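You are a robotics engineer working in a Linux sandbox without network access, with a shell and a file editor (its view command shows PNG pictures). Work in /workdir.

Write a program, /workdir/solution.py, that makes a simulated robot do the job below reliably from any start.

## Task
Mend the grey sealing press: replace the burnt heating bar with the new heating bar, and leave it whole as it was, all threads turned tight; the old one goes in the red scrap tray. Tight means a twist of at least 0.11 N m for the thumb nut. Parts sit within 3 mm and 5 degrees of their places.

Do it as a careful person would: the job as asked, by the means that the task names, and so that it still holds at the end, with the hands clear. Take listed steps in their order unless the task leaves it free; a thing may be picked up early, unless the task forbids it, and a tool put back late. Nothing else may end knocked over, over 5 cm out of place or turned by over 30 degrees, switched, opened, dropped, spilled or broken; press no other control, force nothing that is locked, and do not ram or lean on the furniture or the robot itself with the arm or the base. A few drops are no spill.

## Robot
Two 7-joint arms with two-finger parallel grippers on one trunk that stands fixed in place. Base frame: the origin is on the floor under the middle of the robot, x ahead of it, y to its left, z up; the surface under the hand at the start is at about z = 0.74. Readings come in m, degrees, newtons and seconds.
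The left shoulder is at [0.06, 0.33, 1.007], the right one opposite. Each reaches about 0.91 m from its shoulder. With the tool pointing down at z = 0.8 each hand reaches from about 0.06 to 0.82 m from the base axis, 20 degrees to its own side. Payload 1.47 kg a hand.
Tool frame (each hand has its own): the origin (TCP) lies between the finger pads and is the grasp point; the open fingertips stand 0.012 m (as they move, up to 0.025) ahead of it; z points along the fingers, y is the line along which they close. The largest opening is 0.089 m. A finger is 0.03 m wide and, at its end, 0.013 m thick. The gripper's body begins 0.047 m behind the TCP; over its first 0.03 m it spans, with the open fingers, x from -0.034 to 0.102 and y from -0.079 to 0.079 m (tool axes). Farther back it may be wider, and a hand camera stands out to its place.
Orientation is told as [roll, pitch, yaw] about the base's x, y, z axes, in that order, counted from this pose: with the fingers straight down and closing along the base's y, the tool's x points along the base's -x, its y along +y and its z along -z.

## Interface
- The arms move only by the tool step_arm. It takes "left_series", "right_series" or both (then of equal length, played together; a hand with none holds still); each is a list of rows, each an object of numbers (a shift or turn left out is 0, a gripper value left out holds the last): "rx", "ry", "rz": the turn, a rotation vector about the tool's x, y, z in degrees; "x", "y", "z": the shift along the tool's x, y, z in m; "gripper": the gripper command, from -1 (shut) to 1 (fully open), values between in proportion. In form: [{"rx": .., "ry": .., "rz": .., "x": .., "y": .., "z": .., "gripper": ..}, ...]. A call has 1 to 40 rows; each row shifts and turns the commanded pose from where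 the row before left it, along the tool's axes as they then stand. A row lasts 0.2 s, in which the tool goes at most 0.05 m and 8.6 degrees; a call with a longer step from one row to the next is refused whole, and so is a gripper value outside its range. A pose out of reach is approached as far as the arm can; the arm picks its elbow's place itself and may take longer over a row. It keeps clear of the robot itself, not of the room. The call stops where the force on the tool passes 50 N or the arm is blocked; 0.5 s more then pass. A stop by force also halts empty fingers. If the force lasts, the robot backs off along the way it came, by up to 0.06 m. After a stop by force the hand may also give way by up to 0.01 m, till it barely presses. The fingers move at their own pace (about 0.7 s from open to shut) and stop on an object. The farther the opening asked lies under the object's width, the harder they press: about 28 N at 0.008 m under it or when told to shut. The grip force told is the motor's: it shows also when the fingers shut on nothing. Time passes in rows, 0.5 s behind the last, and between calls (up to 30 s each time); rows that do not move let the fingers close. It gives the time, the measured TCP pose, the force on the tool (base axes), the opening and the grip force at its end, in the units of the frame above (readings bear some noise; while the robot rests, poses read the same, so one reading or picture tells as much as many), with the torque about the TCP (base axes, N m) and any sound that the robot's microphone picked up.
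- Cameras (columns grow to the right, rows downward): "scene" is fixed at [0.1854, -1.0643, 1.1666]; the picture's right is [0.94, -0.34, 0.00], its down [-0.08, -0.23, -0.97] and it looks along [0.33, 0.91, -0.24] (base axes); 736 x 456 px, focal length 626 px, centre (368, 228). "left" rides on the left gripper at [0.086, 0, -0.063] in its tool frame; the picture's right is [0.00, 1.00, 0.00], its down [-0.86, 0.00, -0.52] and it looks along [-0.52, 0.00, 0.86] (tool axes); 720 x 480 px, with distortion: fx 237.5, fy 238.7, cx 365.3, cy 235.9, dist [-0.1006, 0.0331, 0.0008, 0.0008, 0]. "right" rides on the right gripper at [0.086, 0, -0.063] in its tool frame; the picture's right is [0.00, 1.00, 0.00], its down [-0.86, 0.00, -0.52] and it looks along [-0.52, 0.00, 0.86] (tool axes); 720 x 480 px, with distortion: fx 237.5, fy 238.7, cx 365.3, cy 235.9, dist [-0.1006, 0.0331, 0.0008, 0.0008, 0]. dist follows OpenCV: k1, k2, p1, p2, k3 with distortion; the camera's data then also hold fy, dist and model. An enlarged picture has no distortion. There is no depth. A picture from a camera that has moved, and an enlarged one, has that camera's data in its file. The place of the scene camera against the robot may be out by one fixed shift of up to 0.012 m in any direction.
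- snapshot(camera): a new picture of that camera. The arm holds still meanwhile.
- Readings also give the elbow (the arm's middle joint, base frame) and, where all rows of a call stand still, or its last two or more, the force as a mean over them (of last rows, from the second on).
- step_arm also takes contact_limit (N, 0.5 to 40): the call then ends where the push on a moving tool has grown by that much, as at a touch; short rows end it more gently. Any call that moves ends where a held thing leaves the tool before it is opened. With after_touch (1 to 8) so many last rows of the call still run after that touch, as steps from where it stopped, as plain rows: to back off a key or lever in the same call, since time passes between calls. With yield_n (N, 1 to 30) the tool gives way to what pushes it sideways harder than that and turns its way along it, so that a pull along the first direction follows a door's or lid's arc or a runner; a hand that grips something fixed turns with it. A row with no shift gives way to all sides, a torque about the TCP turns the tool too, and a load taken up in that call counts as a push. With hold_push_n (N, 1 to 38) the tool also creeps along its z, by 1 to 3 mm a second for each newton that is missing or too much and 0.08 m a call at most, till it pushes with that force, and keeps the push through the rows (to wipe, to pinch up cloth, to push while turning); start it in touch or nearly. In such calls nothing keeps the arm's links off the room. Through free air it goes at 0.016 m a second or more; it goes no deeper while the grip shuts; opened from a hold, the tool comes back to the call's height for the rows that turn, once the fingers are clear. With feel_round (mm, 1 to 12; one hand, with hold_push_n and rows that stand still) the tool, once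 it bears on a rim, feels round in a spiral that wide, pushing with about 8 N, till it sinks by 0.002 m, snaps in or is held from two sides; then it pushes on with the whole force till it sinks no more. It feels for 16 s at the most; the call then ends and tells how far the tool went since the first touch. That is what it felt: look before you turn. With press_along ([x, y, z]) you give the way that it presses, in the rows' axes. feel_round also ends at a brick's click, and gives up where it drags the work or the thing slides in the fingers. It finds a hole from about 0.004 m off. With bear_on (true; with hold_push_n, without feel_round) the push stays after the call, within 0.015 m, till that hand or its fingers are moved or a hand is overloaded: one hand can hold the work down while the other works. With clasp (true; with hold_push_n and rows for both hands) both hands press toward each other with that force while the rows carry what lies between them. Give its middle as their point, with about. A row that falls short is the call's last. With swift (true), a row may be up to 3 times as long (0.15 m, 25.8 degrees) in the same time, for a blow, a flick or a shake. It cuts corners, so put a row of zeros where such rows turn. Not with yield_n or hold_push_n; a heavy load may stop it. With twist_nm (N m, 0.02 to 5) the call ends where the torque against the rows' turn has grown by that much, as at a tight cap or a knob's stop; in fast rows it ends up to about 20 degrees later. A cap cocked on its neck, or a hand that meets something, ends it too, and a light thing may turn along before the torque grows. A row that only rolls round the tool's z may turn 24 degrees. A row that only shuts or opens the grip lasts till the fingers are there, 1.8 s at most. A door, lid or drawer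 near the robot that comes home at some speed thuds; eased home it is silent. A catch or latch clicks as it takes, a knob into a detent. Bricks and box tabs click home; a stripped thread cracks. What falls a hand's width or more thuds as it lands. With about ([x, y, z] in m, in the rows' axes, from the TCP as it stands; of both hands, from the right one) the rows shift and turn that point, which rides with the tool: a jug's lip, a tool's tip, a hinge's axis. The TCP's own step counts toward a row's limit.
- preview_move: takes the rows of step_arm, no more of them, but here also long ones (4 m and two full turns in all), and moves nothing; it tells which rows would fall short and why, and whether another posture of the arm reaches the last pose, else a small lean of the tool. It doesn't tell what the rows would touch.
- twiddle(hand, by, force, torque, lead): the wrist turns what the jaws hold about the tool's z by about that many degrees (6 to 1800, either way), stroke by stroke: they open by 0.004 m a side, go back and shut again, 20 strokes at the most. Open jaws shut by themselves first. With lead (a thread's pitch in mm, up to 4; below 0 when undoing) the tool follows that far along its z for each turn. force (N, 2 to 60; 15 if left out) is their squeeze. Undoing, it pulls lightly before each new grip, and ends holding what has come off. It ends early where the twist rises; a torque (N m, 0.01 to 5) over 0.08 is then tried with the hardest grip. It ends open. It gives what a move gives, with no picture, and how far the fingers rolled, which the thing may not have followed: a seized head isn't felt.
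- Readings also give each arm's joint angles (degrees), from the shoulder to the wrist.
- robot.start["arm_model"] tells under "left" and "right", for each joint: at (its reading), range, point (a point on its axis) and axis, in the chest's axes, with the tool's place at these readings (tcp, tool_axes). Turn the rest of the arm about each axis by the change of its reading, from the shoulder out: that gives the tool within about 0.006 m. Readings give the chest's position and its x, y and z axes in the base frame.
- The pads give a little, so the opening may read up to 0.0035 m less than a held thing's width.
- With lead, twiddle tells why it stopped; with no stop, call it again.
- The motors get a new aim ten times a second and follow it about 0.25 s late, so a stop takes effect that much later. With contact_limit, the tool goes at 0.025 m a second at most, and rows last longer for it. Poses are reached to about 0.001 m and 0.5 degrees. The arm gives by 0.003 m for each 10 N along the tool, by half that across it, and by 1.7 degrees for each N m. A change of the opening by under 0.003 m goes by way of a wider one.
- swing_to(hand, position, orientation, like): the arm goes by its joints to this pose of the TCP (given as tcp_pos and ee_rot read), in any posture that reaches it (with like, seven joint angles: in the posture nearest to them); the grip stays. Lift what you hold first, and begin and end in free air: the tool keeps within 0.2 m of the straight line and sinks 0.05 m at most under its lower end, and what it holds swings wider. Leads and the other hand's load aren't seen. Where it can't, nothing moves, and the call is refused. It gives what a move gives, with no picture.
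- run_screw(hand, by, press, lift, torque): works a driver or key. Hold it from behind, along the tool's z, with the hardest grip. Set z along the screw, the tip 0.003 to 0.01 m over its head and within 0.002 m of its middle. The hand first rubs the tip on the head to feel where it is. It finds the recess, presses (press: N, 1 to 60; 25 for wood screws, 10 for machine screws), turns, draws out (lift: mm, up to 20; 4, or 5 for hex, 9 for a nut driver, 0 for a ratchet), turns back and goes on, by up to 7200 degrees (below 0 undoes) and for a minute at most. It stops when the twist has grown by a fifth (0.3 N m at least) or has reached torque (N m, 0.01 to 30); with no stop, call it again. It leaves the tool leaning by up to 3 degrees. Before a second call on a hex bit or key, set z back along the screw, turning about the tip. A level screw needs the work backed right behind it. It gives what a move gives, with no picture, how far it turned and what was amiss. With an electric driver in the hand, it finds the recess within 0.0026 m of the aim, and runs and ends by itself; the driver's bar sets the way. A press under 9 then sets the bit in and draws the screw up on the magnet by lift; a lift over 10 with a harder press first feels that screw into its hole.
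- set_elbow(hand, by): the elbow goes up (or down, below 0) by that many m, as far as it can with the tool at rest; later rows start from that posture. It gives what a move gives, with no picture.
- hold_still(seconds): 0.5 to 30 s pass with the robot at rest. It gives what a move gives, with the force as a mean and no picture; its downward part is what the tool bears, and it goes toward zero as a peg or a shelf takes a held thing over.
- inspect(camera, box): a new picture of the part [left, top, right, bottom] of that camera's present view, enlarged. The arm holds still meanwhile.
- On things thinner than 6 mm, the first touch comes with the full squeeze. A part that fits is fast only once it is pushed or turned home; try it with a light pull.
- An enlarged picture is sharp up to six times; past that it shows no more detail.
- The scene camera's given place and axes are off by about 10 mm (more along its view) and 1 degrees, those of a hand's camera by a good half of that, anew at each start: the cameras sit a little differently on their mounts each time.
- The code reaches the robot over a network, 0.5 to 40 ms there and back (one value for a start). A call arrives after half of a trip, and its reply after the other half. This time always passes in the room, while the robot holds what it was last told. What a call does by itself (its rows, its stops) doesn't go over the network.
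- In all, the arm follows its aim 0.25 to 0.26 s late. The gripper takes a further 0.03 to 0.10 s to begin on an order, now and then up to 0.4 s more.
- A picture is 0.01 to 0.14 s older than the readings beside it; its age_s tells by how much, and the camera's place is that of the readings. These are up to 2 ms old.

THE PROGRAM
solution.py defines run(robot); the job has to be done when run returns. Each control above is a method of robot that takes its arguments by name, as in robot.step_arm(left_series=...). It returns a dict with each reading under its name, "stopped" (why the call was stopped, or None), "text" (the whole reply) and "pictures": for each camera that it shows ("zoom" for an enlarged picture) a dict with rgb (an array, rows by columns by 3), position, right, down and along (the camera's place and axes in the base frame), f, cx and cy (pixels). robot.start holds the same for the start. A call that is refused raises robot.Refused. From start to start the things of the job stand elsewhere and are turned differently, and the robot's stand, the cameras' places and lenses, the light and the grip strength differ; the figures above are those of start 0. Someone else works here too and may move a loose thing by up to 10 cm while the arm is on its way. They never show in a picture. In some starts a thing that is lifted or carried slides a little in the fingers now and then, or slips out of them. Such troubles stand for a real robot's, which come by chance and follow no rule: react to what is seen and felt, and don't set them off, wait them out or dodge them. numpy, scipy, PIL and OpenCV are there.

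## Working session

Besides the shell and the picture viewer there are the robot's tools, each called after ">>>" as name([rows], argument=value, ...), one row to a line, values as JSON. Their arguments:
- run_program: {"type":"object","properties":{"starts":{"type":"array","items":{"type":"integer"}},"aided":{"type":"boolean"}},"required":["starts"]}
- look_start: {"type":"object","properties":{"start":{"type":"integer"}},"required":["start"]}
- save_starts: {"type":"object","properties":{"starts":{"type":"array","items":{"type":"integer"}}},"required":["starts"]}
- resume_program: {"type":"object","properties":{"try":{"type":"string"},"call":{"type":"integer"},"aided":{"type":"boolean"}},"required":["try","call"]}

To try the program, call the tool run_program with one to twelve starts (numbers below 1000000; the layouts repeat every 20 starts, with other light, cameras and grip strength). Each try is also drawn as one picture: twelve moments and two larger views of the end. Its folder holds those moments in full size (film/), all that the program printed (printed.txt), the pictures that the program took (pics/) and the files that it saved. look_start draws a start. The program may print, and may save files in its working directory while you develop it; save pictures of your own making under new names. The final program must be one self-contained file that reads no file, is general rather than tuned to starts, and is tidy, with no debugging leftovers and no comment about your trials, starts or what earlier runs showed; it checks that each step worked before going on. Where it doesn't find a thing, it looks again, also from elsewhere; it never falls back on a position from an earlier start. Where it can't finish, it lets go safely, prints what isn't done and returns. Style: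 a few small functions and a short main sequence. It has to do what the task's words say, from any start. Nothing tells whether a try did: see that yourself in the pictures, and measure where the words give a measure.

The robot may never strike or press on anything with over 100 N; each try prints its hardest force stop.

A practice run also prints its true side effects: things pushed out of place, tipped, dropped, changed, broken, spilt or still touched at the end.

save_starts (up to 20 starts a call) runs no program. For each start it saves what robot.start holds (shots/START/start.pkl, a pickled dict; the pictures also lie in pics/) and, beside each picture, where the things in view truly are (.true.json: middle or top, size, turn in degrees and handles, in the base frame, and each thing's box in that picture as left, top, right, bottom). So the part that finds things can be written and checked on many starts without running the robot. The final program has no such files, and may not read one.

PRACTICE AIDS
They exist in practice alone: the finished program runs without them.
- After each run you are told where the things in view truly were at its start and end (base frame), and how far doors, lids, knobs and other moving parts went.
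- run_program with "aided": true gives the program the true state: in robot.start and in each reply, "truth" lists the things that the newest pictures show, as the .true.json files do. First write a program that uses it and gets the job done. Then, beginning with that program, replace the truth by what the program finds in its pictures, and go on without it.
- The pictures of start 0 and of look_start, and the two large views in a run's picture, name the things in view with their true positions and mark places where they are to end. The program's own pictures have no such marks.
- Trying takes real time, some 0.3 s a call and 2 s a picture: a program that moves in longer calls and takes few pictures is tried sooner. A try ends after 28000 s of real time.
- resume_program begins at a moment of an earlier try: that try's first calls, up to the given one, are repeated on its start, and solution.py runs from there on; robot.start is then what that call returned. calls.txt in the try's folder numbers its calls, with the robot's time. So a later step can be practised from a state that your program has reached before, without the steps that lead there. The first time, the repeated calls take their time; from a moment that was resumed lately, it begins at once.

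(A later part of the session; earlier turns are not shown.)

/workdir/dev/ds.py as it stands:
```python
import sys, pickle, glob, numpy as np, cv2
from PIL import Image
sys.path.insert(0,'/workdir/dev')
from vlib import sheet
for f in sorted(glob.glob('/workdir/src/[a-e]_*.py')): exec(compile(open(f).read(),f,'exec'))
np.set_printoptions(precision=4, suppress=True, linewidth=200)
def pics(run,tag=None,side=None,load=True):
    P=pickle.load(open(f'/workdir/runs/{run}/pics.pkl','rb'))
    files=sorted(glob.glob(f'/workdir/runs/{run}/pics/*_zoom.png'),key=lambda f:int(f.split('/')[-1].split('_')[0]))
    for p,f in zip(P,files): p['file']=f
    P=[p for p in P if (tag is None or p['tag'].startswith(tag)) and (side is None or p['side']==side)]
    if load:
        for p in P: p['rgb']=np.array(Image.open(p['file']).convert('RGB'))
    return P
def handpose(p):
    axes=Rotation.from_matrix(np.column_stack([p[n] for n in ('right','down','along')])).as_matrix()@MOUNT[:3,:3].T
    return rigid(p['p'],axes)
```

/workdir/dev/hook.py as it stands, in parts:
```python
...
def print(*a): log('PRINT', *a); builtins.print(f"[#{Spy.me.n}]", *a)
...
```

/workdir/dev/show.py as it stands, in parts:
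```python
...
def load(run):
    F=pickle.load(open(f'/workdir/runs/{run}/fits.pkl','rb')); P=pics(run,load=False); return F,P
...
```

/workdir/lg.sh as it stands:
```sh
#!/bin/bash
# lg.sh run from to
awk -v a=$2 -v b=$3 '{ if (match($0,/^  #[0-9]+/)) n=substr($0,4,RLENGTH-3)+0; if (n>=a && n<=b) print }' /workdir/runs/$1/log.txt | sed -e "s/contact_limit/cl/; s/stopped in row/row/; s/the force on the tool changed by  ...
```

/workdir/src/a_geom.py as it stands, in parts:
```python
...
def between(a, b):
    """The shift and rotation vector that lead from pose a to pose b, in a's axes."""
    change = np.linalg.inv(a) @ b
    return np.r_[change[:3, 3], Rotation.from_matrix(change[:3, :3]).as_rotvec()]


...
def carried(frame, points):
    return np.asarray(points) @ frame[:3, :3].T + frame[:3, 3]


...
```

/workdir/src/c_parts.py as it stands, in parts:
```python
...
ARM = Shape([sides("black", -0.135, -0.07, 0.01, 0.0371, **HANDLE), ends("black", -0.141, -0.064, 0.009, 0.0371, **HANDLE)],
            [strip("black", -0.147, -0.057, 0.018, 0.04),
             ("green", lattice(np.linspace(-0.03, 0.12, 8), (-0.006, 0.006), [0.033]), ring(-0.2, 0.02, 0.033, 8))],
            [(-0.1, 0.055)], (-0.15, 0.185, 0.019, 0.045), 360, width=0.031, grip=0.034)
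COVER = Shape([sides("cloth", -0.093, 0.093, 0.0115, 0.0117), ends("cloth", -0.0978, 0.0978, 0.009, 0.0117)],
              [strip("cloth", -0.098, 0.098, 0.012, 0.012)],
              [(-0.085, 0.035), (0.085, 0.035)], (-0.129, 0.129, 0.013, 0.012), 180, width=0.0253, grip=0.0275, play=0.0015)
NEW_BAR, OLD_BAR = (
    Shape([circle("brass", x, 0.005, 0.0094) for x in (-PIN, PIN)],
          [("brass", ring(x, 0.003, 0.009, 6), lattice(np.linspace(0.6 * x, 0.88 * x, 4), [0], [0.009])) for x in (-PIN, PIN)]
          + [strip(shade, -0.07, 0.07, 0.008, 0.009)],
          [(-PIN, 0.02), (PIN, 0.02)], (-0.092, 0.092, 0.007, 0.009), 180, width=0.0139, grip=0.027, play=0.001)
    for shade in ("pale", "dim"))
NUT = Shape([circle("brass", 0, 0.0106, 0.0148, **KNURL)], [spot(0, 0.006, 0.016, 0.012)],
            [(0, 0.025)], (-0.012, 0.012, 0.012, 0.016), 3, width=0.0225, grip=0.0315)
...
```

```bash
cd /workdir; ./lg.sh 019_start100 412 419 200; echo; ./lg.sh 019_start112 468 478 200; echo; grep -n "STEP" runs/019_start112/log.txt | tail -8 | cut -c1-120
```

```text
 #414 t=580.3 l 1 p=[0.406 -0.0367 0.8998] r=[-0.1 0.2 99.1] F=[0.1 -0.4 -0.5] Tz=0.01 w=0.0888 q=[4.9 14.4 44.4] 
 #415 t=581.5 l 1 g p=[0.4061 -0.0365 0.8999] r=[-0.1 0.1 99.1] F=[0.2 -0.4 0.7] Tz=0.0 w=0.0454 q=[4.9 14.4 44.3] 
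 #416 t=586.3 l 11 {'cl': 10} p=[0.407 -0.0361 0.7913] r=[-0.1 0.1 99.1] F=[0. 0.5 -0.3] Tz=-0.01 w=0.0454 q=[11. 26.7 36.8] 
 #417 t=587.0 l 1 p=[0.4071 -0.0362 0.7915] r=[-0.1 0.1 99.1] F=[-0.3 0.4 -0.3] Tz=-0.01 w=0.0454 q=[11. 26.6 36.8] 
 #418 t=588.8 l 7 {'cl': 6} p=[0.4074 -0.0349 0.776] r=[0. 0.1 99.1] F=[0.7 -0.5 0.6] Tz=0.0 w=0.0454 q=[12. 28.5 35.3] STOP row 6 (left hand): force
PRINT the fingers met something on their way down; trying again
 #419 t=589.7 l 1 g p=[0.4069 -0.036 0.7758] r=[0. 0.1 99.1] F=[0.3 0.7 -0.1] Tz=-0.03 w=0.0591 q=[12.1 28.6 35.3] 

 #470 t=639.6 r 2 p=[0.419 0.1524 0.9003] r=[-0.2 0.1 -80.8] F=[0.2 -1.1 -0.4] Tz=0.0 w=0.0886 q=[16.5 38.7 49.4] 
 #471 t=640.8 r 1 g p=[0.4181 0.1532 0.9002] r=[-0.2 0.1 -80.7] F=[0.2 -0.2 -0.4] Tz=0.0 w=0.0426 q=[16.7 38.7 49.4] 
 #472 t=645.5 r 11 {'cl': 10} p=[0.4186 0.1523 0.7954] r=[0.2 0.1 -81.2] F=[-0.9 -0.1 -0.2] Tz=0.04 w=0.0426 q=[18.6 46.6 44.4] 
 #473 t=646.2 r 1 p=[0.4187 0.1525 0.7959] r=[0.2 0.1 -81.1] F=[-0.4 0.1 0.4] Tz=0.02 w=0.0426 q=[18.6 46.5 44.4] 
 #474 t=648.1 r 7 {'cl': 6} p=[0.4187 0.1523 0.7712] r=[0.2 0.1 -81.1] F=[1. -0.8 0.2] Tz=0.01 w=0.0426 q=[19.6 48.7 42.7] 
 #475 t=649.2 r 1 g p=[0.4187 0.1522 0.7713] r=[0.2 0.1 -81.1] F=[-0.4 1. 0.6] Tz=0.03 w=0.0001 q=[19.5 48.7 42.7] 
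PRINT the fingers missed the thumb nut; trying again
 #476 t=649.9 l 1 g p=[0.3607 0.4506 1.0587] r=[0.1 0. 60.2] F=[-0.6 0.6 0.4] Tz=0.0 w=0.0886 q=[-32. -30.6 7.8] 
 #477 t=651.0 r 1 g p=[0.4187 0.1523 0.7713] r=[0.2 0.1 -81.1] F=[0.7 0.1 0.8] Tz=0.02 w=0.0297 q=[19.5 48.7 42.7] 
 #478 t=653.1 r 7 p=[0.4177 0.1524 0.9002] r=[0.3 0.1 -81.1] F=[0.4 0.1 0.3] Tz=0.02 w=0.0297 q=[16.8 38. 48.8] 

407:STEP move #479 t=654.2 ['thumb nut', 'press', '[-116.    0.    8.] [0. 0. 0.]']
442:STEP put #524 t=720.0 ['right', '[550.2 -59.8 800. ] [-0.  -0.  73.7]']
461:STEP screw_down #545 t=744.6 ['thumb nut']
562:STEP move #649 t=910.0 ['thumb nut', 'press', '[116.   0.   8.] [0. 0. 0.]']
584:STEP put #678 t=951.9 ['left', '[615.4 162.8 800. ] [-0.  -0.  73.7]']
599:STEP screw_down #695 t=971.5 ['thumb nut']
694:STEP move #793 t=1127.1 ['press arm', 'press', '[ 0.  0. 12.] [0. 0. 0.]']
719:STEP put #825 t=1172.8 ['right', '[582.6  51.2 804. ] [ 0.   0.  73.8]']
```

```bash
cd /workdir; ./lg.sh 019_start103 750 830 230 | grep -v " l 1 g" | cut -c1-230 | head -80
```

```text
 #750 t=1062.5 r 11 {'cl': 10} p=[0.576 -0.411 0.798] r=[0.1 0. 175.2] F=[-0.2 -0.3 0.1] Tz=0.0 w=0.0508 q=[-31.7 25.6 24.1] 
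 #751 t=1063.3 r 1 p=[0.576 -0.4109 0.7982] r=[0.1 0. 175.2] F=[-0.3 -1.2 0.7] Tz=0.04 w=0.0508 q=[-31.7 25.6 24.1] 
 #752 t=1065.2 r 7 {'cl': 6} p=[0.5752 -0.4098 0.774] r=[0.1 0. 175.2] F=[0. 0.4 0.5] Tz=0.0 w=0.0508 q=[-30.6 28.3 22.7] 
 #753 t=1066.3 r 1 g p=[0.5758 -0.4101 0.7742] r=[0.2 0. 175.1] F=[-1. 1. 0.6] Tz=-0.03 w=0.0308 q=[-30.5 28.4 22.6] 
 #754 t=1068.2 r 7 {'cl': 14} p=[0.5754 -0.411 0.7945] r=[0.2 0. 175.1] F=[-0.8 -0.1 -2.8] Tz=-0.02 w=0.0308 q=[-31.3 25.9 23.5] 
STEP put #754 t=1068.2 ['right', '[616.5 -61.7 804.] [0. -0. 91.7]']
 #755 t=1076.6 r 39 p=[0.6164 -0.0618 0.9057] r=[-0.1 0. 91.9] F=[0.6 -0.5 -2.9] Tz=-0.03 w=0.0308 q=[3. 35.3 30.8] 
 #756 t=1078.5 r 4 {'cl': 6} p=[0.6157 -0.0611 0.8718] r=[-0.1 0. 91.9] F=[0.4 -0.5 -2.4] Tz=0.04 w=0.0308 q=[3.6 37. 29.6] 
FIT 80 ARM hand [615.9 -60.8 836.6] [-0.2 -1.1 91.9] moved [0.1 -0. -1.7] agree [0.93, 1.0] [([0.617, -0.062, 0.798], -88.0, 0), ([0.615, -0.046, 0.857], -88.0, 0)]
 #759 t=1080.3 r 1 p=[0.6163 -0.0614 0.8742] r=[-0.1 1.1 91.8] F=[1.2 -0.8 -2.1] Tz=0.0 w=0.0308 q=[4.4 37.2 29.1] 
 #760 t=1081.0 r 1 p=[0.6161 -0.0611 0.8743] r=[-0.1 1.1 91.9] F=[0.3 -0.4 -2.4] Tz=-0.02 w=0.0308 q=[4.4 37.2 29.1] 
 #761 t=1085.2 r 22 {'cl': 4} p=[0.6167 -0.062 0.8424] r=[-0.1 0.6 91.9] F=[-0.2 -1. -2.2] Tz=-0.05 w=0.0308 q=[3.2 39.7 29.9] STOP row 18 (right hand): force
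 #762 t=1102.3 r 3 {'hold_push_n': 4, 'feel_round': 4} p=[0.6132 -0.063 0.8421] r=[-0.1 0.8 92.9] F=[2.6 3.5 -1.2] Tz=-0.24 w=0.0308 q=[5.6 38.2 26.4] ['the right tool went since the first touch: [-0.0035, -0.0011, -0.0003]']
 #763 t=1103.7 r 1 g p=[0.6129 -0.0629 0.8422] r=[-0.1 0.8 92.8] F=[0.3 -0.9 -0.8] Tz=0.03 w=0.0443 q=[5.7 38.2 26.4] 
 #764 t=1105.5 r 3 p=[0.6135 -0.0649 0.8981] r=[0. 0.8 93.8] F=[0.6 0.3 -0.7] Tz=-0.02 w=0.0443 q=[5.4 34.3 27.2] 
 #765 t=1106.7 r 1 g p=[0.6138 -0.0647 0.8979] r=[-0.1 0.8 93.8] F=[0.3 0. -0.8] Tz=0.0 w=0.0889 q=[5.4 34.3 27.2] 
 #766 t=1108.3 r 2 p=[0.5583 -0.1088 0.8996] r=[0.1 0.1 92.4] F=[-0.1 0.2 -0.7] Tz=0.01 w=0.0889 q=[-1.6 20.4 28.8] 
 #769 t=1110.3 r 2 p=[0.6179 -0.1048 0.899] r=[0.3 0.1 92.4] F=[-0.6 0. 0.2] Tz=-0.02 w=0.0889 q=[1.7 31.4 25.9] 
FIT 81 ARM loose [613. -63.3 804.2] [-0.2 -0. 92.6] moved [-1.5 3.6 0.2] agree [1.0, 1.0] [([0.615, -0.062, 0.798], -87.0, 0), ([0.612, -0.048, 0.827], -87.0, 0)]
FIT 82 ARM flat [612.9 -63.3 804.] [-0. 0. 92.6] moved [0. 0.1 0.] agree [1.0, 1.0] [([0.615, -0.062, 0.798], -87.0, 0), ([0.612, -0.048, 0.827], -87.0, 0)]
PRINT the press arm is not in its place; trying again
 #773 t=1114.5 r 1 g p=[0.6175 -0.1058 0.8982] r=[0.2 0.1 92.4] F=[0.3 -0.3 -0.1] Tz=-0.04 w=0.0889 q=[1.6 31.2 25.9] 
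STEP move #773 t=1114.5 ['press arm', 'press', '[0. 0. 12.] [0. 0. 0.]']
 #774 t=1115.4 r 2 p=[0.5543 -0.1117 0.8989] r=[-0.3 -0.1 92.8] F=[0.6 0.2 -0.4] Tz=-0.01 w=0.0889 q=[-3.4 19.3 30.3] 
 #777 t=1117.4 r 2 p=[0.6153 -0.107 0.8986] r=[0. -0.1 92.9] F=[-0.2 1.5 -0.6] Tz=0.02 w=0.0889 q=[0.3 30.7 27.2] 
FIT 83 ARM loose [612.8 -63. 804.3] [0.2 -0.2 92.7] moved [0.2 0.1 0.3] agree [0.94, 1.0] [([0.615, -0.062, 0.798], -87.0, 0), ([0.612, -0.048, 0.827], -87.0, 0)]
FIT 84 ARM flat [613. -63.2 804.] [0. -0. 92.6] moved [-0.1 -0.2 -0.] agree [0.94, 1.0] [([0.615, -0.062, 0.798], -87.0, 0), ([0.612, -0.048, 0.827], -87.0, 0)]
 #780 t=1119.5 r 2 p=[0.6137 -0.0632 0.9001] r=[-0.2 0. 92.8] F=[0.5 -0.7 -0.4] Tz=0.0 w=0.0889 q=[5.6 33.9 26.8] 
 #781 t=1120.6 r 1 g p=[0.6133 -0.0631 0.901] r=[-0.2 -0.1 92.8] F=[0.8 0.8 -0.5] Tz=0.01 w=0.0509 q=[5.6 33.9 26.8] 
 #782 t=1122.6 r 4 {'cl': 10} p=[0.6117 -0.0636 0.8625] r=[-0.1 0. 92.8] F=[-0.8 0.4 -0.4] Tz=0.01 w=0.0509 q=[4.6 36.2 27.5] 
 #783 t=1123.4 r 1 p=[0.6117 -0.0635 0.8628] r=[-0.2 0. 92.8] F=[-0.6 -0.3 0.] Tz=-0.01 w=0.0509 q=[4.6 36.2 27.5] 
 #784 t=1124.1 r 1 p=[0.6128 -0.0627 0.8631] r=[0.2 0.1 92.8] F=[-0.6 -0.1 0.] Tz=-0.04 w=0.0509 q=[4.9 36.8 27.4] 
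 #785 t=1126.0 r 7 {'cl': 6} p=[0.6129 -0.0634 0.8378] r=[0.3 0.2 92.8] F=[0.2 0.4 -0.3] Tz=-0.01 w=0.0509 q=[5.4 38.6 26.4] 
 #786 t=1127.1 r 1 g p=[0.613 -0.0633 0.8379] r=[0.2 0.2 92.8] F=[0. -0.5 0.6] Tz=-0.04 w=0.0312 q=[5.3 38.5 26.4] 
 #787 t=1129.0 r 7 {'cl': 14} p=[0.613 -0.0635 0.8576] r=[0.3 0.2 92.7] F=[0.1 0.6 -2.4] Tz=-0.04 w=0.0312 q=[5.3 37. 26.7] 
STEP put #787 t=1129.0 ['right', '[616.5 -61.7 804.] [0. -0. 91.7]']
 #788 t=1130.4 r 4 p=[0.6175 -0.0625 0.9066] r=[0.2 0.1 92.] F=[-0.6 0.9 -1.7] Tz=0.02 w=0.0312 q=[5.9 34.8 26.8] 
 #789 t=1132.2 r 4 {'cl': 6} p=[0.6172 -0.0628 0.8723] r=[0.2 0.1 92.] F=[0. -0.1 -1.5] Tz=0.02 w=0.0312 q=[6.2 36.5 25.7] 
FIT 85 ARM hand [617.3 -62.5 838.4] [0.2 0.2 91.8] moved [0.2 0. -0.2] agree [1.0, 1.0] [([0.615, -0.062, 0.798], -87.0, 0), ([0.617, -0.048, 0.862], -88.0, 0)]
 #792 t=1134.1 r 1 p=[0.6173 -0.0628 0.8726] r=[0.2 0.1 92.] F=[-1.1 0.7 -3.6] Tz=0.01 w=0.0312 q=[6.2 36.5 25.8] 
 #793 t=1134.8 r 1 p=[0.6171 -0.0628 0.8727] r=[0. -0.6 92.] F=[-0.2 0.4 -2.8] Tz=0.02 w=0.0312 q=[5.7 36.1 26.] 
 #794 t=1135.5 r 1 p=[0.6165 -0.0619 0.8732] r=[0. -0.6 92.] F=[0.2 0.3 -2.4] Tz=0.0 w=0.0312 q=[5.8 36.1 26.] 
 #795 t=1139.4 r 22 {'cl': 4} p=[0.6163 -0.0617 0.8452] r=[-0.1 -0.8 91.9] F=[-0.1 -0.2 -1.2] Tz=-0.02 w=0.0312 q=[5.1 38.2 26.5] STOP row 16 (right hand): force
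 #796 t=1156.5 r 3 {'hold_push_n': 4, 'feel_round': 4} p=[0.6146 -0.0636 0.837] r=[0.1 -0.1 91.4] F=[-2.9 0.2 3.] Tz=0.43 w=0.031 q=[8. 37.9 22.6] ['the right tool went since the first touch: [-0.0022, -0.0023, -0.0082]']
 #797 t=1157.8 r 1 g p=[0.6146 -0.0637 0.8372] r=[0.1 -0.1 91.6] F=[-0.2 -0.1 0.4] Tz=0.01 w=0.0451 q=[8. 37.8 22.6] 
 #798 t=1159.3 r 4 p=[0.616 -0.065 0.8984] r=[0. -0.1 90.6] F=[0.4 0.9 0.7] Tz=-0.02 w=0.0451 q=[8.1 33.7 22.9] 
 #799 t=1160.4 r 1 g p=[0.6161 -0.065 0.8983] r=[0.1 -0.1 90.6] F=[0.9 0.2 0.3] Tz=-0.01 w=0.0885 q=[8.1 33.7 22.9] 
 #800 t=1161.5 r 2 p=[0.5577 -0.1073 0.898] r=[0. -0.2 90.6] F=[-0.3 -0.2 -0.6] Tz=-0.03 w=0.0885 q=[2.4 19.6 24.1] 
 #803 t=1163.6 r 2 p=[0.6202 -0.1068 0.898] r=[0.2 -0.2 91.] F=[-0.3 0.1 0.3] Tz=0.01 w=0.0885 q=[4.6 30.8 21.6] 
FIT 86 ARM loose [614. -62.4 804.3] [0.6 -0.4 92.1] moved [-0.6 2.5 0.3] agree [0.95, 1.0] [([0.615, -0.061, 0.798], -87.0, 0), ([0.614, -0.048, 0.827], -88.0, 0)]
FIT 87 ARM flat [614.4 -62.6 804.] [0. -0. 92.] moved [-0.3 -0.4 -0.] agree [0.95, 1.0] [([0.615, -0.061, 0.798], -87.0, 0), ([0.614, -0.048, 0.827], -88.0, 0)]
PRINT the press arm is not in its place; trying again
 #807 t=1166.3 r 1 g p=[0.6201 -0.107 0.8982] r=[0.1 -0.1 91.] F=[0.2 0.3 -0.6] Tz=-0.03 w=0.0885 q=[4.6 30.7 21.6] 
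STEP move #807 t=1166.3 ['press arm', 'press', '[0. 0. 12.] [0. 0. 0.]']
 #808 t=1167.2 r 2 p=[0.5567 -0.1103 0.8996] r=[-0.1 -0.1 91.6] F=[-0.2 0.8 0.3] Tz=-0.02 w=0.0885 q=[3. 18.9 23.2] 
 #811 t=1169.2 r 2 p=[0.6178 -0.1074 0.8991] r=[0.2 -0.1 91.6] F=[0. -0.3 -0.2] Tz=-0.01 w=0.0885 q=[3.4 30.5 23.2] 
FIT 88 ARM loose [614.2 -62.6 804.4] [0.4 -0.4 92.1] moved [0. 0.2 0.4] agree [0.94, 1.0] [([0.615, -0.061, 0.798], -87.0, 0), ([0.614, -0.048, 0.827], -88.0, 0)]
FIT 89 ARM flat [614.5 -62.9 804.] [0. -0. 92.] moved [-0.3 -0.3 -0.] agree [0.94, 1.0] [([0.615, -0.061, 0.798], -87.0, 0), ([0.614, -0.048, 0.827], -88.0, 0)]
 #814 t=1171.3 r 2 p=[0.615 -0.0622 0.8988] r=[0.1 0. 91.5] F=[0.4 0. -1.] Tz=0.02 w=0.0885 q=[8.5 33.8 22.9] 
 #815 t=1172.4 r 1 g p=[0.6146 -0.0621 0.8997] r=[0.1 -0.1 91.5] F=[0.5 0.5 0.2] Tz=0.02 w=0.0506 q=[8.5 33.7 23.] 
 #816 t=1174.4 r 4 {'cl': 10} p=[0.6137 -0.0622 0.8617] r=[0.1 0. 92.] F=[0.2 0.3 0.] Tz=0.03 w=0.0506 q=[8.8 35.8 22.] 
 #817 t=1175.2 r 1 p=[0.6139 -0.0621 0.8622] r=[0.1 0. 92.] F=[-0.6 -0.3 -0.2] Tz=-0.01 w=0.0506 q=[8.8 35.7 22.] 
 #818 t=1177.1 r 7 {'cl': 6} p=[0.6147 -0.0623 0.8373] r=[0.1 0. 92.] F=[0.6 0.2 -0.8] Tz=-0.03 w=0.0506 q=[9.3 37.7 21.2] 
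 #819 t=1178.0 r 1 g p=[0.6144 -0.0622 0.8373] r=[0.1 0. 92.] F=[-0.4 -0.8 0.7] Tz=-0.01 w=0.0309 q=[9.3 37.7 21.2] 
 #820 t=1179.9 r 7 {'cl': 14} p=[0.6142 -0.0621 0.8583] r=[0.1 0. 92.] F=[-1.1 -0.2 -1.3] Tz=-0.04 w=0.0309 q=[9.2 36. 21.4] 
STEP put #820 t=1179.9 ['right', '[616.5 -61.7 804.] [0. -0. 91.7]']
 #821 t=1181.2 r 4 p=[0.616 -0.0617 0.9072] r=[0. -0.1 91.5] F=[0.8 0.2 -2.1] Tz=0.0 w=0.0309 q=[8.4 33.6 23.2] 
 #822 t=1183.1 r 4 {'cl': 6} p=[0.6171 -0.0615 0.8721] r=[0. -0.1 91.5] F=[-0.1 0.5 -2.2] Tz=0.0 w=0.0309 q=[8.8 35.7 22.2] 
FIT 90 ARM hand [617.2 -61.8 838.8] [-0. 0.2 91.5] moved [-0.4 -0. 0.2] agree [1.0, 1.0] [([0.615, -0.061, 0.798], -87.0, 0), ([0.617, -0.047, 0.862], -88.0, 0)]
 #825 t=1185.0 r 1 p=[0.6167 -0.0606 0.8726] r=[0. -0.1 91.5] F=[0.6 -0.2 -1.5] Tz=-0.02 w=0.0309 q=[8.9 35.7 22.3] 
 #826 t=1185.8 r 1 p=[0.6168 -0.0618 0.8728] r=[-0.2 -0.5 91.6] F=[1. -0.9 -2.7] Tz=0.04 w=0.0309 q=[8.5 35.3 22.4] 
 #827 t=1189.5 r 22 {'cl': 4} p=[0.6162 -0.0622 0.845] r=[-0.1 -1.1 91.6] F=[-0.1 -0.2 -0.5] Tz=-0.03 w=0.0309 q=[8.5 37. 21.7] STOP row 16 (right hand): force
 #828 t=1206.6 r 3 {'hold_push_n': 4, 'feel_round': 4} p=[0.616 -0.0653 0.8411] r=[-0.2 -0.7 94.3] F=[4.2 3.4 -1.] Tz=-0.82 w=0.0311 q=[9.8 36.7 19.7] ['the right tool went since the first touch: [0.0, -0.0043, -0.0041]']
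PRINT the press arm does not go down into its place; trying again
 #830 t=1209.3 r 7 {'cl': 14} p=[0.6137 -0.066 0.8599] r=[-0.1 -0.5 95.8] F=[-0.3 0.1 -3.2] Tz=-0.01 w=0.0311 q=[9.7 35. 20.1] 
STEP put #830 t=1209.3 ['right', '[576. -410. 740.] [0. 0. 175.]']
```

```bash
cd /workdir; cat > dev/inhand.py <<'EOF'
from ds import *
import sys
N=dict(ARM='press arm',COVER='cloth cover',NEW_BAR='new heating bar',OLD_BAR='burnt heating bar',NUT='thumb nut')
C=dict(ARM=(0.015,0.023),COVER=(0,0.006),NEW_BAR=(0,0.0045),OLD_BAR=(0,0.0045),NUT=(0,0.008))
for run in sorted(sum((glob.glob('/workdir/runs/'+a) for a in sys.argv[1:]),[])):
    F=pickle.load(open(run+'/fits.pkl','rb')); P=pickle.load(open(run+'/pics.pkl','rb')); out=[]
    for i,f in enumerate(F):
        if len(f['freedom'])==6 and f['freedom'][1]==0.0005:
            p=P[f['views'][0][0]]; H=handpose(p); T=[t for t in f['truth'] if t['name']==N[f['name']] and 'centre' in t]
            if not T: continue
            t=min(T,key=lambda t:np.linalg.norm(np.array(t['centre'])-H[:3,3])); sh=globals()[f['name']]; cx,cz=C[f['name']]
            loc=carried(np.linalg.inv(H),t['centre'])-[cx,0,cz-sh.grip]; est=carried(np.linalg.inv(H)@f['frame'],[cx,0,cz])-[cx,0,cz-sh.grip]
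            if np.abs(loc).max()>0.0022 or t['tilt']>1 or np.abs(loc-est).max()>0.0015: out.append(f"{i}:{f['name']} true {(loc*1000).round(1)} tilt {t['tilt']} est {(est*1000).round(1)} pitch {np.degrees(between(H,f['frame'])[4]):.1f}")
    print(run.split('/')[-1], sum(f['freedom'][1]==0.0005 for f in F)); [print('    ',o) for o in out]
EOF
cd dev; python inhand.py '016*' '018*' '019*'; cd ..; grep -c feel_round runs/01[89]*/log.txt; grep -h -B1 feel_round runs/01[89]*/log.txt | grep -v "^--" | sed 's/  */ /g' | cut -c1-200 | head -30
```

```text
016_start0 5
     5:ARM true [  0.2  -0.2 -15.2] tilt 3 est [ 3.   0.3 -2.6] pitch -2.5
     6:ARM true [ -0.2  -0.  -14.5] tilt 4 est [ 3.   0.2 -5.5] pitch -2.0
     7:ARM true [ -0.3   0.2 -14.8] tilt 3 est [ 3.1  0.1 -8.6] pitch -1.6
     10:ARM true [ -0.4  -0.7 -18.4] tilt 4 est [ 2.9  0.2 -2.2] pitch -3.1
     11:ARM true [  0.5   0.2 -18.1] tilt 6 est [ 3.1  0.2 -4.5] pitch -3.0
016_start1 5
     5:ARM true [ -0.3   0.3 -19.1] tilt 5 est [ 2.8  0.2 -2. ] pitch -3.1
     6:ARM true [ -0.8   0.2 -19.2] tilt 8 est [ 2.9  0.3 -4. ] pitch -2.5
     7:ARM true [ -0.5  -0.  -18.4] tilt 7 est [ 3.2  0.3 -6.3] pitch -1.7
     8:ARM true [ -0.1   0.1 -18.7] tilt 5 est [ 3.2  0.3 -9. ] pitch -1.4
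     9:ARM true [ -0.2   0.3 -17.9] tilt 4 est [  3.5   0.2 -11.8] pitch 0.0
016_start12 10
     5:ARM true [ 2.1 -0.  -7.3] tilt 0 est [ 5.4  0.  -2.8] pitch -1.5
     9:NUT true [ 0.3 -0.4  1.5] tilt 0 est [ 1.7 -0.1 -1.5] pitch -0.0
     12:NUT true [ 0.3 -0.3 -1. ] tilt 0 est [ 1.3 -0.1 -3. ] pitch 1.5
     15:COVER true [-4.8  0.1  1.4] tilt 2 est [ 0.5 -0.1 -1.3] pitch -2.2
     27:COVER true [-5.5  0.3  1.5] tilt 3 est [-0.1 -0.1 -1.4] pitch -3.0
     31:COVER true [-4.   0.5  1.9] tilt 2 est [ 1.1 -0.1 -1.4] pitch -2.6
     35:COVER true [-6.   0.2 -0.6] tilt 3 est [-0.9 -0.2 -4.4] pitch -2.6
     39:COVER true [-5.9 -0.2  1.7] tilt 2 est [-0.8 -0.2 -1.3] pitch -2.4
016_start14 5
     5:ARM true [ -0.7  -0.2 -22.8] tilt 4 est [ 2.  -0.1 -1.8] pitch -6.2
     6:ARM true [  0.6   0.4 -22.3] tilt 6 est [ 1.8 -0.1 -3.4] pitch -8.5
     7:ARM true [  1.4  -0.3 -21.5] tilt 7 est [ 1.8 -0.  -5.1] pitch -9.2
     8:ARM true [  1.4  -0.5 -20.7] tilt 6 est [ 2. -0. -7.] pitch -9.3
     9:ARM true [  0.6   0.3 -20.5] tilt 6 est [ 2.1  0.  -9.1] pitch -8.6
016_start3 3
     5:ARM true [-4.5  0.4 -1.1] tilt 1 est [-1.8  0.1  0.1] pitch -0.3
     9:NUT true [-0.8 -0.2  0.2] tilt 0 est [ 1.   0.1 -2.3] pitch 1.6
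     12:NUT true [-0.5  0.2  0.5] tilt 0 est [ 1.  -0.  -2.3] pitch 0.1
016_start6 7
     5:ARM true [ -0.3  -0.6 -16.5] tilt 4 est [ 2.5  0.2 -2.1] pitch -2.5
     6:ARM true [ -0.9  -0.6 -15.6] tilt 6 est [ 2.6  0.2 -4.2] pitch -2.3
     7:ARM true [ -0.8   0.3 -15.8] tilt 6 est [ 2.8  0.1 -6.5] pitch -1.3
     8:ARM true [ -0.5  -0.6 -15.9] tilt 4 est [ 2.9  0.1 -8.9] pitch -0.4
     9:ARM true [ -0.4   0.1 -15.3] tilt 3 est [  2.9  -0.  -11.4] pitch 0.6
     13:NUT true [ 0.2 -0.4  0.4] tilt 0 est [ 1.8  0.2 -1.5] pitch -0.3
     16:NUT true [-0.1  0.1 -0.3] tilt 0 est [ 1.  -0.1 -2.1] pitch -0.1
018_start0 8
     6:ARM true [-0.7  0.4 -4.8] tilt 0 est [-0.8  0.1 -1.5] pitch -1.2
     53:NUT true [ 0.4 -0.4  5.2] tilt 179 est [-0.7  0.   2.8] pitch -2.6
018_start1 9
018_start12 10
018_start14 1
     6:ARM true [ 0.5  0.  -3.9] tilt 0 est [ 0.7 -0.  -1.3] pitch -0.8
018_start3 11
     7:ARM true [-0.6 -0.1 -6.8] tilt 0 est [-0.4  0.1 -1.3] pitch -2.4
     8:ARM true [-0.5 -0.2 -6.7] tilt 2 est [-0.2  0.1 -2.1] pitch -2.8
     9:ARM true [-0.4 -0.6 -7.1] tilt 1 est [-0.3  0.1 -2.9] pitch -3.1
018_start6 9
019_start100 5
019_start101 5
     78:ARM true [-1.6  0.4 -5.2] tilt 0 est [-1.5  0.  -1. ] pitch -1.7
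019_start103 9
     36:NEW_BAR true [ 0.9 -0.   1. ] tilt 0 est [ 0.4 -0.  -0.7] pitch -0.6
     80:ARM true [-0.   0.4 -4.3] tilt 0 est [-0.2  0.  -1.5] pitch -1.0
     97:ARM true [ 0.5  0.6 -5.5] tilt 0 est [-0.4  0.  -1.5] pitch -1.6
019_start106 0
019_start112 5
019_start114 5
runs/018_start0/log.txt:0
runs/018_start1/log.txt:3
runs/018_start12/log.txt:1
runs/018_start14/log.txt:0
runs/018_start3/log.txt:1
runs/018_start6/log.txt:1
runs/019_start100/log.txt:1
runs/019_start101/log.txt:2
runs/019_start103/log.txt:7
runs/019_start106/log.txt:0
runs/019_start112/log.txt:0
runs/019_start114/log.txt:0
 #509 t=635.2 l 13 {'contact_limit': 4} p=[0.5449 0.0812 0.83 ] r=[ -0.2 -0.2 102.9] F=[ 0.6 -1.2 -1. ] Tz=0.05 w=0.025 q=[ 6.7 25.5 22.6] STOP stopped in row 8 (left hand): the force on the tool chan
 #510 t=643.9 l 3 {'hold_push_n': 4, 'feel_round': 4} p=[0.5471 0.0807 0.8192] r=[ 0.2 0.6 102. ] F=[0.6 0.4 0.3] Tz=0.05 w=0.025 q=[ 6.2 26.9 22.7] STOP stopped in row 3 (left hand): it sank and bear
 #555 t=694.8 r 14 {'contact_limit': 4} p=[ 0.573 -0.033 0.8343] r=[ 0. 2.1 -80.6] F=[-0.5 0.8 1.3] Tz=0.03 w=0.0226 q=[17.1 32. 14.7] STOP stopped in row 11 (right hand): the force on the tool change
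 #556 t=701.3 r 3 {'hold_push_n': 4, 'feel_round': 4} p=[ 0.5713 -0.0333 0.8309] r=[ -0.2 1.9 -80.6] F=[0.8 0.2 1.6] Tz=0.0 w=0.0221 q=[17.1 32.1 14.7] STOP stopped in row 3 (right hand): it sank and 
 #698 t=902.2 l 14 {'contact_limit': 4} p=[0.5197 0.1929 0.834 ] r=[-0.2 1.6 81. ] F=[0.4 0.7 0.7] Tz=0.02 w=0.0224 q=[ 8.8 12.5 7.4] STOP stopped in row 11 (left hand): the force on the tool changed 
 #699 t=909.4 l 3 {'hold_push_n': 4, 'feel_round': 4} p=[0.5203 0.1929 0.8299] r=[-0.2 1.3 81.2] F=[0.4 1. 1. ] Tz=-0.02 w=0.0219 q=[ 8.9 13.2 7.4] STOP stopped in row 3 (left hand): it sank and bears
 #914 t=1125.5 l 13 {'contact_limit': 4} p=[0.6007 0.1643 0.8346] r=[ 0. 0.6 81. ] F=[ 0.9 -1. -0.6] Tz=0.02 w=0.0224 q=[ 9.6 26.9 8.2] STOP stopped in row 10 (left hand): the force on the tool change
 #915 t=1131.0 l 3 {'hold_push_n': 4, 'feel_round': 4} p=[0.5984 0.1658 0.8344] r=[-0.7 0.9 80.6] F=[ 0.4 0.1 -0.1] Tz=0.0 w=0.0224 q=[ 9.1 26.1 8.5] STOP stopped in row 3 (left hand): it sank and bea
 #563 t=713.0 r 14 {'contact_limit': 4} p=[ 0.6199 -0.177 0.8349] r=[ 0.3 -0.3 -79.9] F=[0.4 0.7 1.4] Tz=0.01 w=0.0225 q=[ 1.8 30.1 15.8] STOP stopped in row 11 (right hand): the force on the tool cha
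 #564 t=719.4 r 3 {'hold_push_n': 4, 'feel_round': 4} p=[ 0.6206 -0.1772 0.8306] r=[ 0.1 0. -79.9] F=[ 0.2 -0.1 0.8] Tz=0.03 w=0.0225 q=[ 1.6 30.8 15.9] STOP stopped in row 3 (right hand): it sank and
 #645 t=864.1 l 14 {'contact_limit': 4} p=[0.6166 0.1604 0.8364] r=[-0.2 -0.3 81. ] F=[-0.1 -0.5 0.9] Tz=-0.01 w=0.0228 q=[19.3 29.4 -2.6] STOP stopped in row 11 (left hand): the force on the tool cha
 #646 t=869.6 l 3 {'hold_push_n': 4, 'feel_round': 4} p=[0.6157 0.1602 0.8329] r=[ 0.1 -0.8 81.3] F=[ 0.1 -1.3 0.5] Tz=0.06 w=0.0228 q=[19.4 29.8 -2.6] STOP stopped in row 3 (left hand): it sank and b
 #668 t=915.0 l 14 {'contact_limit': 4} p=[0.6091 0.1633 0.8343] r=[-0.2 0.8 80.3] F=[-0.4 0.7 0. ] Tz=0.01 w=0.0228 q=[-16.8 34.7 39.5] STOP stopped in row 11 (left hand): the force on the tool chang
 #669 t=921.3 l 3 {'hold_push_n': 4, 'feel_round': 4} p=[0.6086 0.1638 0.8305] r=[ 0.1 0.5 79.7] F=[1.2 0.2 0.1] Tz=0.03 w=0.0228 q=[-16.4 35.1 39.1] STOP stopped in row 3 (left hand): it sank and bea
 #639 t=862.5 l 15 {'contact_limit': 4} p=[0.5187 0.1952 0.8347] r=[-0.2 1.6 82.1] F=[0. 0.7 0.6] Tz=-0.02 w=0.0225 q=[10.7 12.2 5.3] STOP stopped in row 11 (left hand): the force on the tool changed 
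 #640 t=869.5 l 3 {'hold_push_n': 4, 'feel_round': 4} p=[0.5195 0.196 0.8304] r=[ 0.5 1.2 82.1] F=[1.4 0. 1. ] Tz=0.03 w=0.0225 q=[10.7 13.1 5.3] STOP stopped in row 3 (left hand): it sank and bears a
 #789 t=1092.9 r 22 {'contact_limit': 4} p=[0.5439 0.0835 0.8438] r=[ -0.1 1.4 103.4] F=[ 0.3 -1.2 -0.6] Tz=0.02 w=0.0308 q=[20.2 43.8 29.4] STOP stopped in row 18 (right hand): the force on the tool 
 #790 t=1110.0 r 3 {'hold_push_n': 4, 'feel_round': 4} p=[0.5447 0.0838 0.8427] r=[ -0.2 3.6 103.1] F=[-1. -0.2 3.7] Tz=-0.03 w=0.0308 q=[23.7 44. 25.8] ['the right tool went since the first touch: [-
 #371 t=520.9 r 14 {'contact_limit': 4} p=[ 0.6195 -0.0602 0.8231] r=[ -0.2 0.3 -88.3] F=[-1.4 -0.4 -0.7] Tz=-0.07 w=0.014 q=[ 1.2 42.8 32.4] STOP stopped in row 11 (right hand): the force on the tool
 #372 t=536.6 r 3 {'hold_push_n': 4, 'feel_round': 4} p=[ 0.6174 -0.0611 0.8182] r=[ 0.3 0.7 -86.9] F=[ 0.7 0.9 -0.2] Tz=-0.62 w=0.0145 q=[ 1. 42.3 32. ] STOP stopped in row 3 (right hand): it sank an
 #422 t=587.8 r 15 {'contact_limit': 4} p=[ 0.618 -0.0596 0.8316] r=[ 0. 0. -87.8] F=[-0.5 0.4 0.1] Tz=-0.02 w=0.0248 q=[ 1.9 41.5 31.7] STOP stopped in row 7 (right hand): the force on the tool chang
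 #423 t=591.7 r 3 {'hold_push_n': 4, 'feel_round': 4} p=[ 0.6174 -0.06 0.8196] r=[ 0. 0.4 -88.3] F=[ 0.4 -0.9 0.2] Tz=-0.09 w=0.0248 q=[ 1.8 42.3 31.3] STOP stopped in row 3 (right hand): it sank and 
 #468 t=639.4 r 14 {'contact_limit': 4} p=[ 0.6213 -0.1751 0.8352] r=[ -0.2 0.5 -82. ] F=[ 0.5 -0.6 0.7] Tz=-0.01 w=0.0225 q=[-10.2 33.6 30.3] STOP stopped in row 11 (right hand): the force on the too
 #469 t=647.5 r 3 {'hold_push_n': 4, 'feel_round': 4} p=[ 0.6197 -0.177 0.8306] r=[ 0. 0.5 -82.1] F=[0.4 0.1 0. ] Tz=0.0 w=0.0225 q=[-10.3 33.4 30.1] STOP stopped in row 3 (right hand): it sank and be
 #761 t=1085.2 r 22 {'contact_limit': 4} p=[ 0.6167 -0.062 0.8424] r=[-0.1 0.6 91.9] F=[-0.2 -1. -2.2] Tz=-0.05 w=0.0308 q=[ 3.2 39.7 29.9] STOP stopped in row 18 (right hand): the force on the tool c
 #762 t=1102.3 r 3 {'hold_push_n': 4, 'feel_round': 4} p=[ 0.6132 -0.063 0.8421] r=[-0.1 0.8 92.9] F=[ 2.6 3.5 -1.2] Tz=-0.24 w=0.0308 q=[ 5.6 38.2 26.4] ['the right tool went since the first touch: [
 #795 t=1139.4 r 22 {'contact_limit': 4} p=[ 0.6163 -0.0617 0.8452] r=[-0.1 -0.8 91.9] F=[-0.1 -0.2 -1.2] Tz=-0.02 w=0.0312 q=[ 5.1 38.2 26.5] STOP stopped in row 16 (right hand): the force on the too
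 #796 t=1156.5 r 3 {'hold_push_n': 4, 'feel_round': 4} p=[ 0.6146 -0.0636 0.837 ] r=[ 0.1 -0.1 91.4] F=[-2.9 0.2 3. ] Tz=0.43 w=0.031 q=[ 8. 37.9 22.6] ['the right tool went since the first touch: [-0
 #827 t=1189.5 r 22 {'contact_limit': 4} p=[ 0.6162 -0.0622 0.845 ] r=[-0.1 -1.1 91.6] F=[-0.1 -0.2 -0.5] Tz=-0.03 w=0.0309 q=[ 8.5 37. 21.7] STOP stopped in row 16 (right hand): the force on the tool
 #828 t=1206.6 r 3 {'hold_push_n': 4, 'feel_round': 4} p=[ 0.616 -0.0653 0.8411] r=[-0.2 -0.7 94.3] F=[ 4.2 3.4 -1. ] Tz=-0.82 w=0.0311 q=[ 9.8 36.7 19.7] ['the right tool went since the first touch: 
```

```bash
cd /workdir; ./lg.sh 019_start100 385 440 200 | grep "FIT\|STEP\|SEARCH\|PRINT"; echo; ./lg.sh 019_start112 440 520 200 | grep "FIT\|STEP\|SEARCH\|PRINT"
```

```text
FIT 37 NEW_BAR loose [625.4 49.8 791.3] [0.4 -0.2 98.3] moved [0.5 0.1 -0.7] agree [1.0, 1.0] [([0.626, 0.05, 0.796], -82.0, 0)]
FIT 38 NEW_BAR flat [625.5 49.4 792.] [0. 0. 98.3] moved [-0.4 0. -0.] agree [1.0, 1.0] [([0.626, 0.05, 0.796], -82.0, 0)]
STEP move #388 t=554.2 ['cloth cover', 'press', '[0. 0. 0.] [0. 0. 0.]']
FIT 39 COVER loose [407.6 -35.8 739.9] [0.3 0. 99.1] moved [0.1 -0. -0.1] agree [1.0, 1.0] [([0.408, -0.036, 0.746], -81.0, 0)]
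FIT 40 COVER flat [407.6 -35.8 740.] [0. 0. 99.1] moved [-0. -0. -0.] agree [1.0, 1.0] [([0.408, -0.036, 0.746], -81.0, 0)]
FIT 41 NEW_BAR flat [625.3 49.6 792.] [0. 0. 98.3] moved [0.4 0.2 -0.] agree [0.98, 1.0] [([0.626, 0.05, 0.796], -82.0, 0)]
FIT 42 NEW_BAR flat [625.3 49.6 792.] [0. 0. 98.3] moved [-0. -0. -0.] agree [0.98, 1.0] [([0.626, 0.05, 0.796], -82.0, 0)]
FIT 43 COVER loose [407.5 -35.7 739.5] [0.2 -0.1 99.1] moved [0.2 0.1 -0.5] agree [1.0, 1.0] [([0.408, -0.036, 0.746], -81.0, 0)]
FIT 44 COVER flat [407.5 -35.8 740.] [0. 0. 99.1] moved [-0.1 0. -0.] agree [1.0, 1.0] [([0.408, -0.036, 0.746], -81.0, 0)]
PRINT the fingers met something on their way down; trying again
STEP move #422 t=593.7 ['cloth cover', 'press', '[0. 0. 0.] [0. 0. 0.]']
FIT 45 COVER loose [409.9 -43.4 739.7] [-0. 0. 99.4] moved [-7.9 -1.1 -0.3] agree [0.0, 0.0] [([0.393, -0.09, 0.746], -81.0, 0)]
FIT 46 COVER flat [409.8 -43.6 740.] [-0. 0. 99.4] moved [-0.2 0.1 -0.] agree [0.0, 0.0] [([0.393, -0.09, 0.746], -81.0, 0)]
SEARCH COVER 0.98 [394. -88. 740.] [0. 0. 99.] [86, 87]
SEARCH COVER 0.41 [476. 20. 792.] [0. 0. 96.] [86, 87]

FIT 45 COVER loose [583.2 51.5 792.] [-1.1 -0. 73.8] moved [0.1 -0.4 0.] agree [1.0, 1.0] [([0.583, 0.051, 0.798], -106.0, 0)]
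FIT 46 COVER flat [583. 51.6 792.] [-0. -0. 73.8] moved [-0. 0.2 0.] agree [1.0, 1.0] [([0.583, 0.051, 0.798], -106.0, 0)]
STEP move #447 t=609.6 ['thumb nut', 'press', '[-116. 0. 8.] [0. 0. 0.]']
FIT 47 NUT loose [417.6 151.9 740.3] [-0.3 0. -12.] moved [-0.1 -0. 0.3] agree [0.88] [([0.399, -0.154, 0.748], 73.0, 0), ([0.418, 0.152, 0.748], -57.0, 0)]
FIT 48 NUT flat [417.7 152. 740.] [-0. 0. -12.] moved [0.1 0. 0.] agree [0.89] [([0.399, -0.154, 0.748], 73.0, 0), ([0.418, 0.152, 0.748], -57.0, 0)]
FIT 49 COVER flat [582.7 51.5 792.] [-0. -0. 73.9] moved [-0. 0.1 -0.] agree [1.0, 1.0] [([0.583, 0.051, 0.798], -106.0, 0)]
FIT 50 COVER flat [582.7 51.5 792.] [-0. 0. 73.9] moved [-0. 0. -0.] agree [1.0, 1.0] [([0.583, 0.051, 0.798], -106.0, 0)]
FIT 51 NUT loose [417.8 151.9 739.6] [-0.5 0. -12.] moved [0.1 0. -0.4] agree [0.86] [([0.399, -0.154, 0.748], 73.0, 0), ([0.418, 0.152, 0.748], -57.0, 0)]
FIT 52 NUT flat [417.8 152.1 740.] [-0. 0. -12.] moved [-0.1 0.2 -0.] agree [0.86] [([0.399, -0.154, 0.748], 73.0, 0), ([0.418, 0.152, 0.748], -57.0, 0)]
PRINT the fingers missed the thumb nut; trying again
STEP move #479 t=654.2 ['thumb nut', 'press', '[-116. 0. 8.] [0. 0. 0.]']
FIT 53 NUT loose [419.1 152.6 740.] [-0. -0. -12.] moved [1.2 0.7 -0.] agree [0.0] [([0.399, -0.154, 0.748], 73.0, 0), ([0.42, 0.088, 0.748], -57.0, 0)]
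FIT 54 NUT flat [417.6 153.5 740.] [-0. 0. -12.] moved [-1.6 0.6 -0.] agree [0.0] [([0.399, -0.154, 0.748], 73.0, 0), ([0.42, 0.088, 0.748], -57.0, 0)]
SEARCH NUT 0.97 [420. 88. 740.] [0. 0. 0.] [98, 99]
SEARCH NUT 0.46 [424. 40. 800.] [0. 0. 0.] [98, 99]
SEARCH NUT 0.46 [424. 48. 795.] [0. 0. 0.] [98, 99]
FIT 55 NUT loose [420.2 88. 740.] [-0.4 0.2 -12.] moved [0.2 0. -0.] agree [0.89] [([0.399, -0.154, 0.748], 73.0, 0), ([0.42, 0.088, 0.748], -57.0, 0)]
FIT 56 NUT flat [420.2 88.1 740.] [-0. 0. -12.] moved [0. 0.1 -0.] agree [0.89] [([0.399, -0.154, 0.748], 73.0, 0), ([0.42, 0.088, 0.748], -57.0, 0)]
FIT 57 COVER flat [582.7 51.4 792.] [-0. 0. 73.9] moved [-0.1 0.1 0.] agree [1.0, 1.0] [([0.583, 0.051, 0.798], -106.0, 0)]
FIT 58 COVER flat [582.7 51.4 792.] [-0. 0. 73.9] moved [-0. -0. 0.] agree [1.0, 1.0] [([0.583, 0.051, 0.798], -106.0, 0)]
FIT 59 NUT loose [420.3 88.1 739.7] [-0.5 0.1 -12.] moved [0.1 0. -0.3] agree [0.86] [([0.399, -0.154, 0.748], 73.0, 0), ([0.42, 0.088, 0.748], -57.0, 0)]
FIT 60 NUT flat [420.3 88.3 740.] [-0. 0. -12.] moved [-0.1 0.2 -0.] agree [0.86] [([0.399, -0.154, 0.748], 73.0, 0), ([0.42, 0.088, 0.748], -57.0, 0)]
```

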